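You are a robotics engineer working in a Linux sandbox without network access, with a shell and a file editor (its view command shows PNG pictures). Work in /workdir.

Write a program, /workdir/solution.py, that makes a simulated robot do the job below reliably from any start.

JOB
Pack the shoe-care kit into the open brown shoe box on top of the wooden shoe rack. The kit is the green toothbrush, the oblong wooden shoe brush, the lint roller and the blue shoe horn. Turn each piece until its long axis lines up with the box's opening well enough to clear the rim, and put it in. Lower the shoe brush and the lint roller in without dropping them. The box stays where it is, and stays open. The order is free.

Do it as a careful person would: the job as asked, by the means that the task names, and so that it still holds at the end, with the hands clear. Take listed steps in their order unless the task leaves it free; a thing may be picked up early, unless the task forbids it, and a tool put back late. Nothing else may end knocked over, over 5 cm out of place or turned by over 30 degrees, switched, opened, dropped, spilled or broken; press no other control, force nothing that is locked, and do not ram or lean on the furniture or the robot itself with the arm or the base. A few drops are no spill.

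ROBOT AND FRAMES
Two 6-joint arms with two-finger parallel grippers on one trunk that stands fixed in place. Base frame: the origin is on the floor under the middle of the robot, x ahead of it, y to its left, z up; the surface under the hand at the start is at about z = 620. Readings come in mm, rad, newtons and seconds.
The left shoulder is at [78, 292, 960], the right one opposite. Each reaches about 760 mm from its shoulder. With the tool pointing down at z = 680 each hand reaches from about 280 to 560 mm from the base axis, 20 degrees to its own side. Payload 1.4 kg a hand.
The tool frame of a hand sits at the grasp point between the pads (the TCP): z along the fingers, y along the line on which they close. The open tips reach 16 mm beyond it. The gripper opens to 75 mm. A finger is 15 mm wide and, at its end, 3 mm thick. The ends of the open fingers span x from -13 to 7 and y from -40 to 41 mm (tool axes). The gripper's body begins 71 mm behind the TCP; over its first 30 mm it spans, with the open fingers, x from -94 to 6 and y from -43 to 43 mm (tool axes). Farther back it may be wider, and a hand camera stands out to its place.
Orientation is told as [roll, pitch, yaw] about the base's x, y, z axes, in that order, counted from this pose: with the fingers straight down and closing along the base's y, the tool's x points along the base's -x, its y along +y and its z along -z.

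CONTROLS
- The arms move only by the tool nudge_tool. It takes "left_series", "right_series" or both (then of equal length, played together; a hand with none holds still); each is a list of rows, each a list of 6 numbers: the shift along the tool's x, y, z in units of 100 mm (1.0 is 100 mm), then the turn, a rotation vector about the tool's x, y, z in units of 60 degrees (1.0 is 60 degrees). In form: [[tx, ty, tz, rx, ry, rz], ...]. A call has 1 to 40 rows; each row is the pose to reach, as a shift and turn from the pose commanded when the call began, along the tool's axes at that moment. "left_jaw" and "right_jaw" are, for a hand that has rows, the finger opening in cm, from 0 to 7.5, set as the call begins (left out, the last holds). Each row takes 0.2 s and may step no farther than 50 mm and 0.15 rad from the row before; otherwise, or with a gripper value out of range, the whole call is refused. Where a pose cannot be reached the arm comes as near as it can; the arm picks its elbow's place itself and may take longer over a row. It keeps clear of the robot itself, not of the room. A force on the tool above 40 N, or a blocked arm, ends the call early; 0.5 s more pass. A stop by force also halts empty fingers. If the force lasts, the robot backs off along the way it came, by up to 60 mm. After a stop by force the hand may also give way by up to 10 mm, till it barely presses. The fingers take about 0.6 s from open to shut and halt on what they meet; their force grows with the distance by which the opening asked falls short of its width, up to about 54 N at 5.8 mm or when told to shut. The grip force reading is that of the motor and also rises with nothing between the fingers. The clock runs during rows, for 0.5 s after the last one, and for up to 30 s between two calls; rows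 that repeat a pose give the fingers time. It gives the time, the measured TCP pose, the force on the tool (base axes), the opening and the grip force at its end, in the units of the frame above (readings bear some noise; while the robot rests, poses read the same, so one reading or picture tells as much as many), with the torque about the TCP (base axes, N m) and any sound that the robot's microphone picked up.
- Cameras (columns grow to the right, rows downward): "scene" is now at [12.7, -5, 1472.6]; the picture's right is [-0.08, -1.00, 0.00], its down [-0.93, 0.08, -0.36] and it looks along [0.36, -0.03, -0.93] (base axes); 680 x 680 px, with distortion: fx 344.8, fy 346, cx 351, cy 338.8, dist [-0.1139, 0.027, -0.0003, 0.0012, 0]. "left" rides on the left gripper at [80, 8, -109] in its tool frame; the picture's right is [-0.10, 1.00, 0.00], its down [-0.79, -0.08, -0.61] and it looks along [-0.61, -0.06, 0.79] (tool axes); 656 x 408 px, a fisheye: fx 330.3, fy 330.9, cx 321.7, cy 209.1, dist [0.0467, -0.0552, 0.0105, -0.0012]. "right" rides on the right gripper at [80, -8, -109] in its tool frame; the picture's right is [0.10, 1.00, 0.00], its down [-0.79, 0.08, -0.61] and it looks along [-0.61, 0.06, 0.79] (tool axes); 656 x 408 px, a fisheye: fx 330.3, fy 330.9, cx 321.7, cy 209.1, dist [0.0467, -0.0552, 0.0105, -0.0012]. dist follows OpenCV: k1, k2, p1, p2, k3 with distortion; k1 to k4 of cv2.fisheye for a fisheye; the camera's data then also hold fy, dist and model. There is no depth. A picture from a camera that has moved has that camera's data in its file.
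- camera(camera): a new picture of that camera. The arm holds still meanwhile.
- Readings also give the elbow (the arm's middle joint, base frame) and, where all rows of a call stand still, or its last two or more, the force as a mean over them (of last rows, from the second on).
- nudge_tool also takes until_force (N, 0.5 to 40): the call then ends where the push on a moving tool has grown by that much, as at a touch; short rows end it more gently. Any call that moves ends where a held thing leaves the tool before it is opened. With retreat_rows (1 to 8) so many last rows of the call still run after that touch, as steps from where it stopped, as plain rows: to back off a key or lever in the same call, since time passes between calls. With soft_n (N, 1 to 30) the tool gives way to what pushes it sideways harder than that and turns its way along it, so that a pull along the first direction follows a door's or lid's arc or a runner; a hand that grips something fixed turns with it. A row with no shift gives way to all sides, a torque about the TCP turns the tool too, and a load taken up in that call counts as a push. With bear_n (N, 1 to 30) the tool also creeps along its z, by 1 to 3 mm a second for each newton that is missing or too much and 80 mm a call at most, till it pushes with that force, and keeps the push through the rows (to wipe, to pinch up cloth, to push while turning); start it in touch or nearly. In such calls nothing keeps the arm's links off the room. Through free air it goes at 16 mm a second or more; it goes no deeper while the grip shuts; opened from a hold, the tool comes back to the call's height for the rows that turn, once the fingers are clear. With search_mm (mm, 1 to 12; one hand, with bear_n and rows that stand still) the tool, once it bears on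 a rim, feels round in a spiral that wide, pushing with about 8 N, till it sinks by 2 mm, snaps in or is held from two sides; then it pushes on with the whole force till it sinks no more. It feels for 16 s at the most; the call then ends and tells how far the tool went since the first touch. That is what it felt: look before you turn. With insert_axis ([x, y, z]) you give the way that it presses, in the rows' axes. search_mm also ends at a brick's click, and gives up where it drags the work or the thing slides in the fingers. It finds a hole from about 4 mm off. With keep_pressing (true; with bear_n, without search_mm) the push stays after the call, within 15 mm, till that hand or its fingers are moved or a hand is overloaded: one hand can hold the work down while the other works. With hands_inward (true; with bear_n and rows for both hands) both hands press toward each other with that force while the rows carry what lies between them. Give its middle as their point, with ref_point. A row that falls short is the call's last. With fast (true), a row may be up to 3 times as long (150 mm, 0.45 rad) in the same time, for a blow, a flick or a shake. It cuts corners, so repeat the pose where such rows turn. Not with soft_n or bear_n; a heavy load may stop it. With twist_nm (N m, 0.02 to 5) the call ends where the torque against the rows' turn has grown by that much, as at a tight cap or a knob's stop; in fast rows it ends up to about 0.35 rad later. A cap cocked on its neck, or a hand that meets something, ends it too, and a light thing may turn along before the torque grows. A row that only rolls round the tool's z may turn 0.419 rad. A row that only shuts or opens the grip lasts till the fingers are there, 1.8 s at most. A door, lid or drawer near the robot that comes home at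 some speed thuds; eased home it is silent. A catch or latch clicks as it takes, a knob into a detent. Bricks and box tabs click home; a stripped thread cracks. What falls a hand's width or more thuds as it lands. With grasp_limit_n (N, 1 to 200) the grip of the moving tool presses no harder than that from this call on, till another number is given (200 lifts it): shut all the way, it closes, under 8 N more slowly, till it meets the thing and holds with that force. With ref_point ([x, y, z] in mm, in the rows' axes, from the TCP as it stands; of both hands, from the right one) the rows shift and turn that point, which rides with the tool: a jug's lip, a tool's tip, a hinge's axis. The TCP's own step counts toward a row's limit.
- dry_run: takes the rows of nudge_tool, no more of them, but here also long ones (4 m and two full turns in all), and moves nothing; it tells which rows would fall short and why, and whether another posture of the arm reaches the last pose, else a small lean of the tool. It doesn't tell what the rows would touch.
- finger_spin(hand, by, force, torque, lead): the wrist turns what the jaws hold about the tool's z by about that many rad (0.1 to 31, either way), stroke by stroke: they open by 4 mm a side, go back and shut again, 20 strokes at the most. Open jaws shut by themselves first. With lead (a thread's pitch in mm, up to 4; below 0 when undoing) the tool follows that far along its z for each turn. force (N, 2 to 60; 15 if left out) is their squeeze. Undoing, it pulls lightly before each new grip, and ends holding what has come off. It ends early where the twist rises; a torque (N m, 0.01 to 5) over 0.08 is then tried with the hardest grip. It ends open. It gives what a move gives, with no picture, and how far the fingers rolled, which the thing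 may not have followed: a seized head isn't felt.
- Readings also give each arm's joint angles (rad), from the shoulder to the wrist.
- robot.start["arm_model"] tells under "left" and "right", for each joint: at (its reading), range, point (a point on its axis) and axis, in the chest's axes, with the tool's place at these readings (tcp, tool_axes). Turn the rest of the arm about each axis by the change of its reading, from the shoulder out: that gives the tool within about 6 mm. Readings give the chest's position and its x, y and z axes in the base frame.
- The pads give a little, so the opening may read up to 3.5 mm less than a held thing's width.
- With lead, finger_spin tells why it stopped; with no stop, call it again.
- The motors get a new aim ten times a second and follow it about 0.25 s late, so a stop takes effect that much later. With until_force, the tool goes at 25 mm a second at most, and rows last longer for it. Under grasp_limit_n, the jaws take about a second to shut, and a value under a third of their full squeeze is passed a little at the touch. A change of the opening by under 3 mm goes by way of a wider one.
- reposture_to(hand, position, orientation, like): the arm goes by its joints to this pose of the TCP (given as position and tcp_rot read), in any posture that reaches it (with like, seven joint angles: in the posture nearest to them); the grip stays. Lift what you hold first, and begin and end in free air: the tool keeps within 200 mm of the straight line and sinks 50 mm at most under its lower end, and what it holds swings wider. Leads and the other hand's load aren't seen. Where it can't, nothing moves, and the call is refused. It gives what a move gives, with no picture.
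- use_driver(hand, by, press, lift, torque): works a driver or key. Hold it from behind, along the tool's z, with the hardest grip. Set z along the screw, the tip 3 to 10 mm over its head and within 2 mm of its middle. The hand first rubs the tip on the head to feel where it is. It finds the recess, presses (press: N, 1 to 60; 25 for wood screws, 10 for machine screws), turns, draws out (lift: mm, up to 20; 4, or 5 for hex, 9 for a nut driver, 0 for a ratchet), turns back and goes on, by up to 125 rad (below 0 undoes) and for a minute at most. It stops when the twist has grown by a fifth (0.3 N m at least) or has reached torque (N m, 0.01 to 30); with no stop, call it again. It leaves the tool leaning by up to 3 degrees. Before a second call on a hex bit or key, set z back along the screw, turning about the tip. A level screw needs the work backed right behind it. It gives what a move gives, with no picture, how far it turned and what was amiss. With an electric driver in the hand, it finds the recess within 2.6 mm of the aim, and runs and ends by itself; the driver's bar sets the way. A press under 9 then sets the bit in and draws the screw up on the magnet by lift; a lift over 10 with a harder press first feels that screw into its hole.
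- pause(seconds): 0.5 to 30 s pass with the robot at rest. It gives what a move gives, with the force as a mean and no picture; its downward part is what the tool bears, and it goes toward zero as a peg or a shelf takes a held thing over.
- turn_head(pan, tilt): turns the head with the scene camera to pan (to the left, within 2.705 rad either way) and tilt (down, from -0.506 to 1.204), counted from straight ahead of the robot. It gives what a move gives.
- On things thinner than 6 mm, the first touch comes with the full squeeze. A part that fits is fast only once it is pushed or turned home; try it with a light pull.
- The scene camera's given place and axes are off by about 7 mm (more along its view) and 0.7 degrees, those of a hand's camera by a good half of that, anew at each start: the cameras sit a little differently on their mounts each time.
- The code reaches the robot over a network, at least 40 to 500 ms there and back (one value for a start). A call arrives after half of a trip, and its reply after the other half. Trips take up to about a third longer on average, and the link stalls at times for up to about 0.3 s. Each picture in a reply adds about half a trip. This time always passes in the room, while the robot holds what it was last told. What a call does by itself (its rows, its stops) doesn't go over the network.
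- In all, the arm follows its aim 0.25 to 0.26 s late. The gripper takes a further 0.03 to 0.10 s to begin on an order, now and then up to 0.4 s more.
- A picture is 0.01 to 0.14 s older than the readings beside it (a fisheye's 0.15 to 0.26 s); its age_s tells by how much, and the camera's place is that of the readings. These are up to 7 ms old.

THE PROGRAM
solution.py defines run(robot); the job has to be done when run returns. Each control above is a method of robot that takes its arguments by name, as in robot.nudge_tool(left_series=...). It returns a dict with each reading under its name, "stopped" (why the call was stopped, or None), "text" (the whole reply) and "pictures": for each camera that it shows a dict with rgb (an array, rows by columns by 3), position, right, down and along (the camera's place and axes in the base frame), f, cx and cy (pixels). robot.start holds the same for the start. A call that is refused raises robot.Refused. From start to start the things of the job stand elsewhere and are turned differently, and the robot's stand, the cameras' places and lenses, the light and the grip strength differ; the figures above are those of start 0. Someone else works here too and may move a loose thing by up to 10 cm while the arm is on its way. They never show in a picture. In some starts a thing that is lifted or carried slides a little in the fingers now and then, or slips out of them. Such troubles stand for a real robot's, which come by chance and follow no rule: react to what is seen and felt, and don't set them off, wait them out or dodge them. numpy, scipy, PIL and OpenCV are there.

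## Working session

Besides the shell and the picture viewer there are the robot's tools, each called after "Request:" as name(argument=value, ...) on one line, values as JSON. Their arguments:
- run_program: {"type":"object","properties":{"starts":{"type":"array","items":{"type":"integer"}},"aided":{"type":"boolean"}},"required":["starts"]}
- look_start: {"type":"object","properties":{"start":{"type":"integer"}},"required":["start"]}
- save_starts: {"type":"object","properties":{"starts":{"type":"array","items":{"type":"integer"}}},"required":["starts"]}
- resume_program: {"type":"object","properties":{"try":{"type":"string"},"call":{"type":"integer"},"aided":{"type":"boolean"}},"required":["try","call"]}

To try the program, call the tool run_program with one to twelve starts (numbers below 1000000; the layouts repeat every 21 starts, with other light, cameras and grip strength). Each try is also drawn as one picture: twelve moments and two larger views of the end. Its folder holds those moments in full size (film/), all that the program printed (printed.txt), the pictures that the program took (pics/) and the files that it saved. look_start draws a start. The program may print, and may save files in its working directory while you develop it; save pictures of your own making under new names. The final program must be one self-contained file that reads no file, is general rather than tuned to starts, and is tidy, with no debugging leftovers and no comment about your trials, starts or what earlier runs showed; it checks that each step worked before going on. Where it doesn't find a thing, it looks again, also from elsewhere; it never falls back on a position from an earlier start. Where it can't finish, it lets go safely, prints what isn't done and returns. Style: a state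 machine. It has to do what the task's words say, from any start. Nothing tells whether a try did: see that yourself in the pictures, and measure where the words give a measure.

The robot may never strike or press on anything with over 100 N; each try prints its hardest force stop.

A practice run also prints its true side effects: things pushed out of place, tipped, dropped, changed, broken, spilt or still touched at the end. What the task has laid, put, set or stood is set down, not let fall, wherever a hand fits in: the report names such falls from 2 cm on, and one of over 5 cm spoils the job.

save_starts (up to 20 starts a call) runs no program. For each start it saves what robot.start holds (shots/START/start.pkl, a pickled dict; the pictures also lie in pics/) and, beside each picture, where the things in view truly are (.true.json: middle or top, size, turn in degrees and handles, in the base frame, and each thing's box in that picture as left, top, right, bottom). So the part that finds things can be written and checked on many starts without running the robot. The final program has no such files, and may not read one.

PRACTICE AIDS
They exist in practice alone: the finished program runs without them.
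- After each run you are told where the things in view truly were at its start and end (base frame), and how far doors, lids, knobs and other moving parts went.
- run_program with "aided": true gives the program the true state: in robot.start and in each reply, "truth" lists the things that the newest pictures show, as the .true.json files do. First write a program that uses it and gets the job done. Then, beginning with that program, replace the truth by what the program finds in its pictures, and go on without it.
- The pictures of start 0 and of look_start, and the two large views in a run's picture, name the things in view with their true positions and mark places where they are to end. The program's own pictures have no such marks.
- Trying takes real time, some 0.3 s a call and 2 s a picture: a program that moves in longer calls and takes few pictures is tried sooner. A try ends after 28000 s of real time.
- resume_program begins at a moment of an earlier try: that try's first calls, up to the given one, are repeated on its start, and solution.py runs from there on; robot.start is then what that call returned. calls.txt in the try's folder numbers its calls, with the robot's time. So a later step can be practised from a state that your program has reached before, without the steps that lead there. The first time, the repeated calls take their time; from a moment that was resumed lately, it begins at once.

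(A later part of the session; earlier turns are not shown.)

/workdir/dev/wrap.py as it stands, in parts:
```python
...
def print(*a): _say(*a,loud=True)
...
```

View /workdir/runs/027_start3170/film.png

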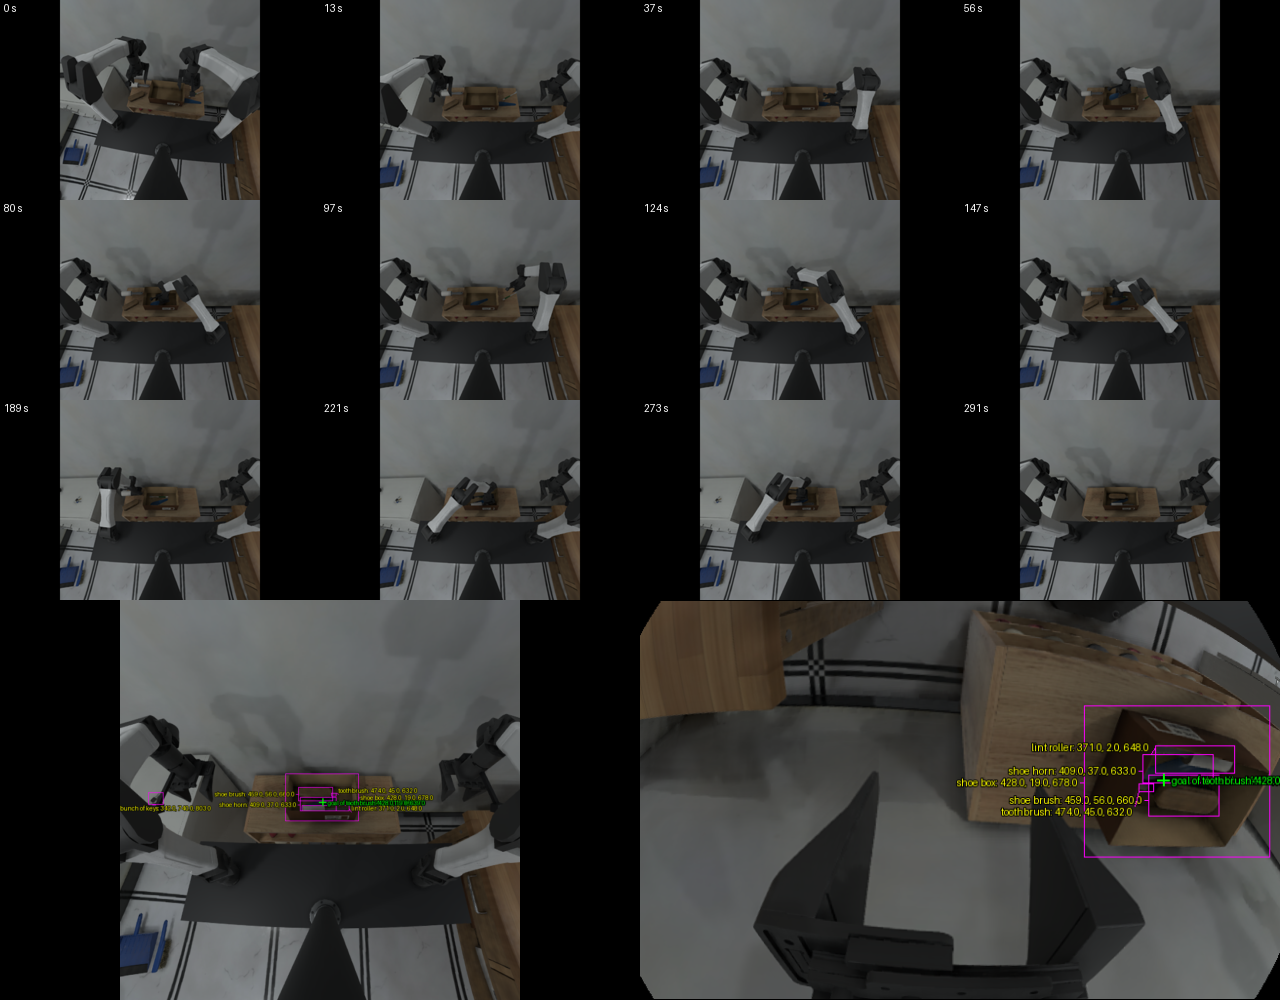

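View /workdir/runs/027_start808017/film.png

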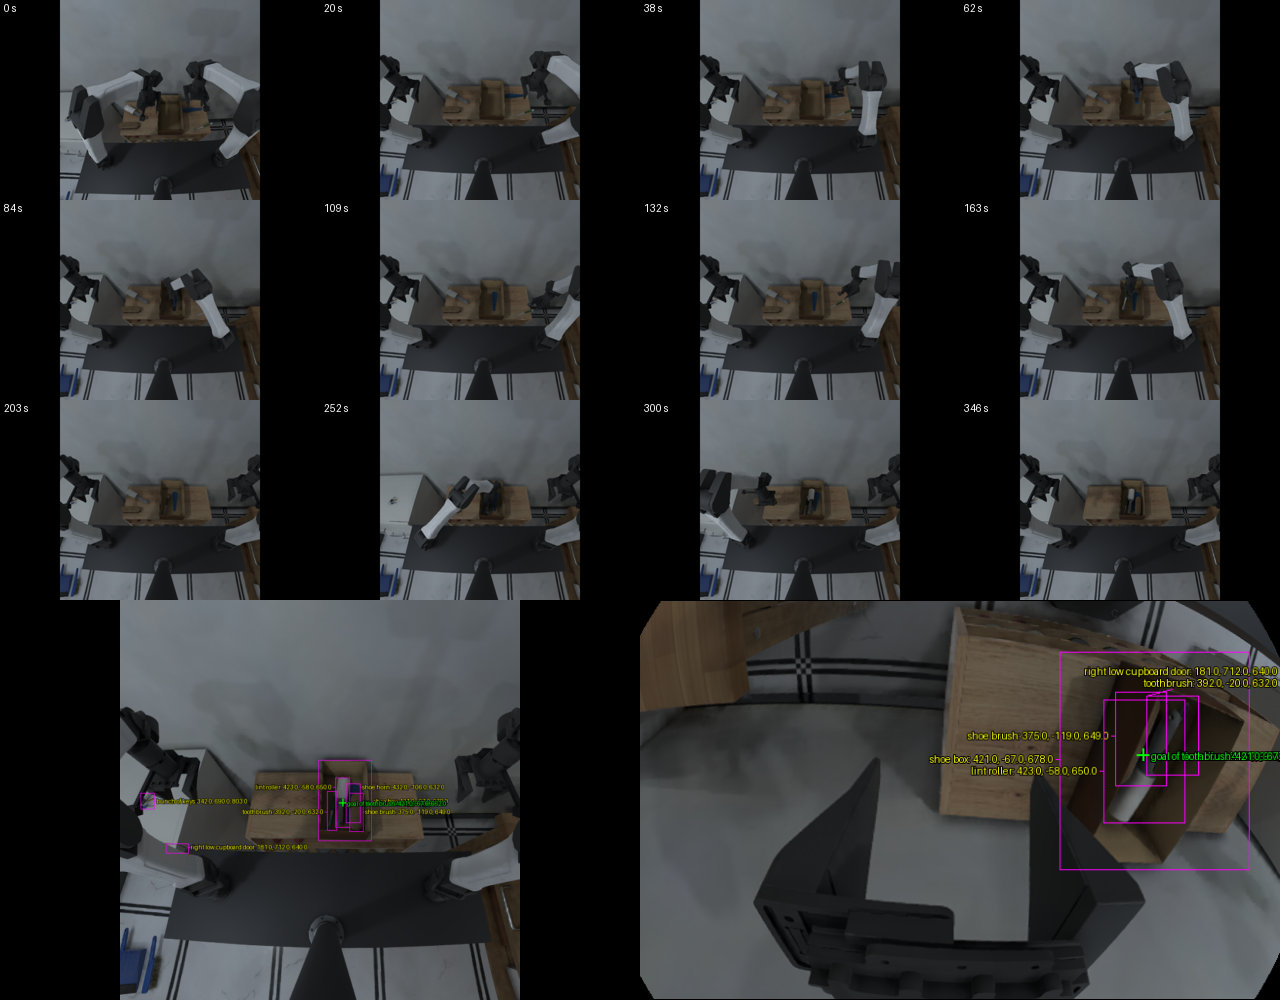

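```bash
cd /workdir/runs && for r in 017_* 018_* 019_* 020_*; do echo "$r | $(grep -c . $r/calls.txt) | $(grep -i 'packed' $r/printed.txt | tr '\n' ' ') | $(grep -c 'truth \[' $r/trace.txt 2>/dev/null)"; done; for r in 020_*; do echo; echo $r; cat $r/printed.txt; head -3 $r/calls.txt | cut -c1-200; done; echo; for d in $(ls -d 0*_start* ); do [ -f $d/trace.txt ] && ! grep -q 'truth \[' $d/trace.txt && echo -n "$d "; done
```

```text
017_start34 | 261 | The kit is packed.  | 72
018_start2100 | 222 | The kit is packed.  | 0
018_start2101 | 209 | The kit is packed.  | 0
018_start2102 | 198 | The kit is packed.  | 0
018_start2103 | 204 | The kit is packed.  | 0
018_start2104 | 203 | The kit is packed.  | 0
018_start2105 | 202 | The kit is packed.  | 0
018_start2106 | 199 | The kit is packed.  | 0
018_start2107 | 202 | The kit is packed.  | 0
018_start2108 | 218 | The kit is packed.  | 0
018_start2109 | 200 | The kit is packed.  | 0
018_start2110 | 278 | The kit is packed.  | 0
018_start2111 | 222 | The kit is packed.  | 0
019_start2110 | 207 | The kit is packed.  | 0
019_start2112 | 220 | The kit is packed.  | 0
019_start2113 | 204 | The kit is packed.  | 0
019_start2114 | 219 | The kit is packed.  | 0
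019_start2115 | 217 | The kit is packed.  | 0
019_start2116 | 200 | The kit is packed.  | 0
019_start2117 | 202 | The kit is packed.  | 0
019_start2118 | 166 | Not packed: shoe horn.  | 0
019_start2119 | 217 | The kit is packed.  | 0
019_start2120 | 199 | The kit is packed.  | 0
019_start31337 | 221 | The kit is packed.  | 0
019_start612345 | 204 | The kit is packed.  | 0
020_start2100 | 201 | The kit is packed.  | 72
020_start2118 | 199 | The kit is packed.  | 72

020_start2100
The kit is packed.
surv choo | horn OK |brush OK |oller OK |brush OK insp calls 201 t 254.0 real 250
1 2.4 s nudge_tool
2 4.8 s nudge_tool
3 6.0 s turn_head

020_start2118
The kit is packed.
surv choo | horn OK |brush OK |oller OK |brush OK insp calls 199 t 262.6 real 250
1 1.4 s nudge_tool
2 3.7 s nudge_tool
3 4.8 s turn_head

018_start2100 018_start2101 018_start2102 018_start2103 018_start2104 018_start2105 018_start2106 018_start2107 018_start2108 018_start2109 018_start2110 018_start2111 019_start2110 019_start2112 019_start2113 019_start2114 019_start2115 019_start2116 019_start2117 019_start2118 019_start2119 019_start2120 019_start31337 019_start612345 024_start2118 
```

```bash
cd /workdir/runs && for d in $(ls -d 00[0-9]_* 01[0-6]_*); do if [ ! -f $d/trace.txt ]; then echo "$d | lines $(wc -l < $d/solution.py) | truth-use $(grep -c truth $d/solution.py) | calls $(grep -c . $d/calls.txt) | $(head -c 200 $d/printed.txt | tr '\n' ' ')"; ls $d | tr '\n' ' '; echo; fi; done; python - <<'E'
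import glob,pickle,os
for d in sorted(glob.glob('/workdir/runs/00[0-6]_*')):
    for f in glob.glob(d+'/*.pkl'):
        print(os.path.basename(d),os.path.basename(f),'has truth' if b'truth' in open(f,'rb').read() else 'NO truth')
E
```

```text
003_start0 | lines 41 | truth-use 1 | calls 22 | /workdir/runs/003_start0 ['.link', 'solution.py', 'printed.txt', 'pics'] ['Refused', 'start'] {'truth': [{'name': 'shoe brush', 'centre': [343.0, 274.0, 641.0], 'size': [165.0, 50.0, 42.0], 'yaw': -89
calls.txt film film.png log.pkl pics printed.txt solution.py 
004_start0 | lines 40 | truth-use 2 | calls 62 | go left [280 430 960] err [-0.4  1.5 -0.5] [0.7 0.2 0.2] F [-2.2, -1.0, -0.7] w 75.0 0.1 None 2.6 go right [ 280 -430  960] err [-1.1 -0.1  0. ] [-0.3  0.5  0.1] F [-3.0, 2.4, -0.8] w 75.0 0.0 None 5.
calls.txt film film.png log.pkl pics printed.txt solution.py 
004_start16 | lines 40 | truth-use 2 | calls 62 | go left [280 430 960] err [-2.5  1.6  0.5] [0.3 0.7 0.2] F [-4.1, -2.1, -2.6] w 75.0 0.0 None 2.6 go right [ 280 -430  960] err [-3.1  0.5 -0.9] [-0.2  0.4 -0.2] F [-3.2, 2.2, -1.5] w 75.0 0.2 None 5.
calls.txt film film.png log.pkl pics printed.txt solution.py 
004_start2 | lines 40 | truth-use 2 | calls 62 | go left [280 430 960] err [-1.7  0.3 -1.1] [0.5 0.2 0.2] F [-1.6, -1.5, -0.8] w 74.9 0.0 None 2.6 go right [ 280 -430  960] err [-2.8  0.  -0.3] [-0.2  0.5 -0.1] F [-0.8, 1.2, -1.4] w 74.9 0.0 None 5.
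calls.txt film film.png log.pkl pics printed.txt solution.py 
004_start4 | lines 40 | truth-use 2 | calls 62 | go left [280 430 960] err [-3.1  1.3  0.6] [0.2 0.2 0.1] F [-3.1, -0.9, -0.9] w 74.9 0.0 None 2.9 go right [ 280 -430  960] err [-0.1 -2.2  1.7] [-0.5 -0.1 -0.1] F [-1.3, 1.0, -0.5] w 74.9 0.0 None 5.
calls.txt film film.png log.pkl pics printed.txt solution.py 
005_start2 | lines 56 | truth-use 2 | calls 100 | side75 [430.  20.] -90.0 tcp [365.3, 23.5, 642.6] [3.5, -2.3, -3.5] box [396.  17.] -91.0 side30 [396.  17.] -91.0 tcp [460.3, 14.3, 652.9] [-7.4, 5.5, 3.6] box [409.  17.] -91.0 side60hi [407.  18.] 
calls.txt film film.png log.pkl pics printed.txt solution.py 
006_start2 | lines 51 | truth-use 2 | calls 68 | go left [680 250 950] err [-94.   -1.    2.2] [0.2 0.6 0. ] F [0.3, 0.0, 1.7] w 0.0 39.7 stopped in row 6 (left hand): the force on the tool changed by as much as was asked; the commanded pose now lie
calls.txt film film.png log.pkl pics printed.txt solution.py 
007_start2 | lines 51 | truth-use 2 | calls 52 | 680 [398.6, -249.4, 683.2] [-3.0, 0.4, 1.3] 650 [398.2, -249.6, 653.3] [-2.3, -0.9, 3.6] 640 [398.7, -250.3, 643.6] [-3.1, 0.1, 3.0] 636 [400.1, -249.9, 639.7] [-1.8, 0.5, 3.2] 632 [399.0, -249.9, 635
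calls.txt film film.png log.pkl pics printed.txt solution.py 
008_start1 | lines 41 | truth-use 2 | calls 20 | 
calls.txt film film.png log.pkl pics printed.txt solution.py 
008_start10 | lines 41 | truth-use 2 | calls 20 | 
calls.txt film film.png log.pkl pics printed.txt solution.py 
008_start11 | lines 41 | truth-use 2 | calls 20 | 
calls.txt film film.png log.pkl pics printed.txt solution.py 
008_start12 | lines 41 | truth-use 2 | calls 20 | 
calls.txt film film.png log.pkl pics printed.txt solution.py 
008_start3 | lines 41 | truth-use 2 | calls 20 | 
calls.txt film film.png log.pkl pics printed.txt solution.py 
008_start5 | lines 41 | truth-use 2 | calls 20 | 
calls.txt film film.png log.pkl pics printed.txt solution.py 
008_start6 | lines 41 | truth-use 2 | calls 20 | 
calls.txt film film.png log.pkl pics printed.txt solution.py 
008_start7 | lines 41 | truth-use 2 | calls 20 | 
calls.txt film film.png log.pkl pics printed.txt solution.py 
008_start8 | lines 41 | truth-use 2 | calls 20 | 
calls.txt film film.png log.pkl pics printed.txt solution.py 
008_start9 | lines 41 | truth-use 2 | calls 20 | 
calls.txt film film.png log.pkl pics printed.txt solution.py 
calls.txt film film.png printed.txt solution.py 
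003_start0 log.pkl has truth
004_start0 log.pkl has truth
004_start16 log.pkl has truth
004_start2 log.pkl has truth
004_start4 log.pkl has truth
005_start2 log.pkl has truth
006_start2 log.pkl has truth
```

```bash
cd /workdir/runs && ls | cut -d_ -f1 | uniq -c | tr '\n' ' '; echo; ls -d 00[0-2]* 2>/dev/null; ls -R 001* 002* 2>/dev/null | head -30; for d in 009_* 01[0-7]_*; do echo -n "$d:$(grep -c 'truth \[' $d/trace.txt 2>/dev/null) "; done; echo; cat 016_start34/printed.txt | tail -8; ls /workdir
```

```text
      1 003       4 004       1 005       1 006       1 007      10 008       1 009       6 010      12 011      10 012      12 013      12 014      12 015       1 016       1 017      12 018      12 019       2 020       1 021       1 022       1 023       1 024       5 025      12 026      12 027 
009_start1:104 010_start0:98 010_start1:72 010_start2:72 010_start3:79 010_start4:72 010_start5:72 011_start10:76 011_start11:78 011_start12:80 011_start13:99 011_start14:76 011_start15:85 011_start16:72 011_start17:76 011_start6:82 011_start7:72 011_start8:80 011_start9:85 012_start10:95 012_start13:72 012_start18:72 012_start19:72 012_start2:76 012_start20:72 012_start22:80 012_start25:76 012_start28:73 012_start31:72 013_start21:70 013_start23:85 013_start24:76 013_start26:98 013_start27:90 013_start29:79 013_start30:84 013_start32:71 013_start33:79 013_start34:109 013_start35:87 013_start36:96 014_start100:73 014_start1001:72 014_start123405:141 014_start20003:76 014_start250006:82 014_start400007:72 014_start5002:72 014_start555508:83 014_start700009:72 014_start77704:72 014_start850010:72 014_start999911:72 015_start30:86 015_start32:71 015_start34:128 015_start40:81 015_start41:99 015_start42:88 015_start43:97 015_start44:112 015_start45:84 015_start46:84 015_start47:79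 015_start48:71 016_start34: 017_start34:72 
          ~~~~~~~~~~~~~~^^^^^^^^^^^^^^^
  File "<frozen runpy>", line 294, in run_path
  File "<frozen runpy>", line 98, in _run_module_code
  File "<frozen runpy>", line 88, in _run_code
  File "solution.py", line 1717, in <module>
    _MODEL={"left": {"at": [0.27576, 0.22375, 0.0, 1.52297, 1.39382, 1.56294, 0.27506], "range": [[-2.58309, 3.01942], [-1.53589, 2.05949], [0.0, 0.0], [0.03491, 3.05433], [-1.53589, 1.53589], [0.03491, 3.10669], [-2.05949, 2.05949]], "point": [[60.0, 300.0, -40.9], [79.2, 294.5, 0.0], [79.2, 294.5, 0.0], [135.6, 278.6, 257.4], [377.8, 210.0, 273.6], [415.9, 199.3, 199.6], [377.9, 209.8, 164.3]], "axis": [[0.0, 0.0, -1.0], [0.2723, 0.9622, 0.0], [0.0, 0.0, 0.0], [0.2723, 0.9622, 0.0], [0.2723, 0.9622, 0.0], [0.9622, -0.2723, 0.0009], [0.0013, 0.0078, 1.0]], "slides": [false, false, false, false, false, false, false], "tcp": [333.7, 208.8, 33.4], "tool_axes": [[-1.0, 0.0008, 0.0013], [0.0008, 1.0, -0.0078], [-0.0013, -0.0078, -1.0]]}, "right": {"at": [0.71995, 0.19268, 0.0, 1.50779, 1.43536, 1.56312, 0.71908], "range": [[-2.58309, 3.01942], [-1.53589, 2.05949], [0.0, 0.0], [0.03491, 3.05433], [-1.53589, 1.53589], [0.03491, 3.10669], [-2.05949, 2.05949]], "point": [[60.0, -300.0, -40.9], [75.0, -286.8, 0.0], [75.0, -286.8, 0.0], [113.0, -253.5, 259.1], [301.5, -88.2, 286.9], [331.6, -61.9, 213.2], [301.8, -87.6, 177.6]], "axis": [[0.0, 0.0, 1.0], [-0.6593, 0.7519, 0.0], [0.0, 0.0, 0.0], [-0.6593, 0.7519, 0.0], [-0.6593, 0.7519, 0.0], [-0.7519, -0.6593, -0.0058], [-0.0007, 0.0097, -1.0]], "slides": [false, false, false, false, false, false, false], "tcp": [257.7, -86.4, 46.7], "tool_axes": [[-1.0, -0.0009, 0.0007], [-0.0009, 1.0, 0.0097], [-0.0007, 0.0097, -1.0]]}}
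                                                                                                                                                                                                                                                                                                                                                                                                                                                                                                                                                                                               ^^^^^
NameError: name 'false' is not defined. Did you mean: 'False'?
dev
pics
runs
shots
solution.py
start0
```

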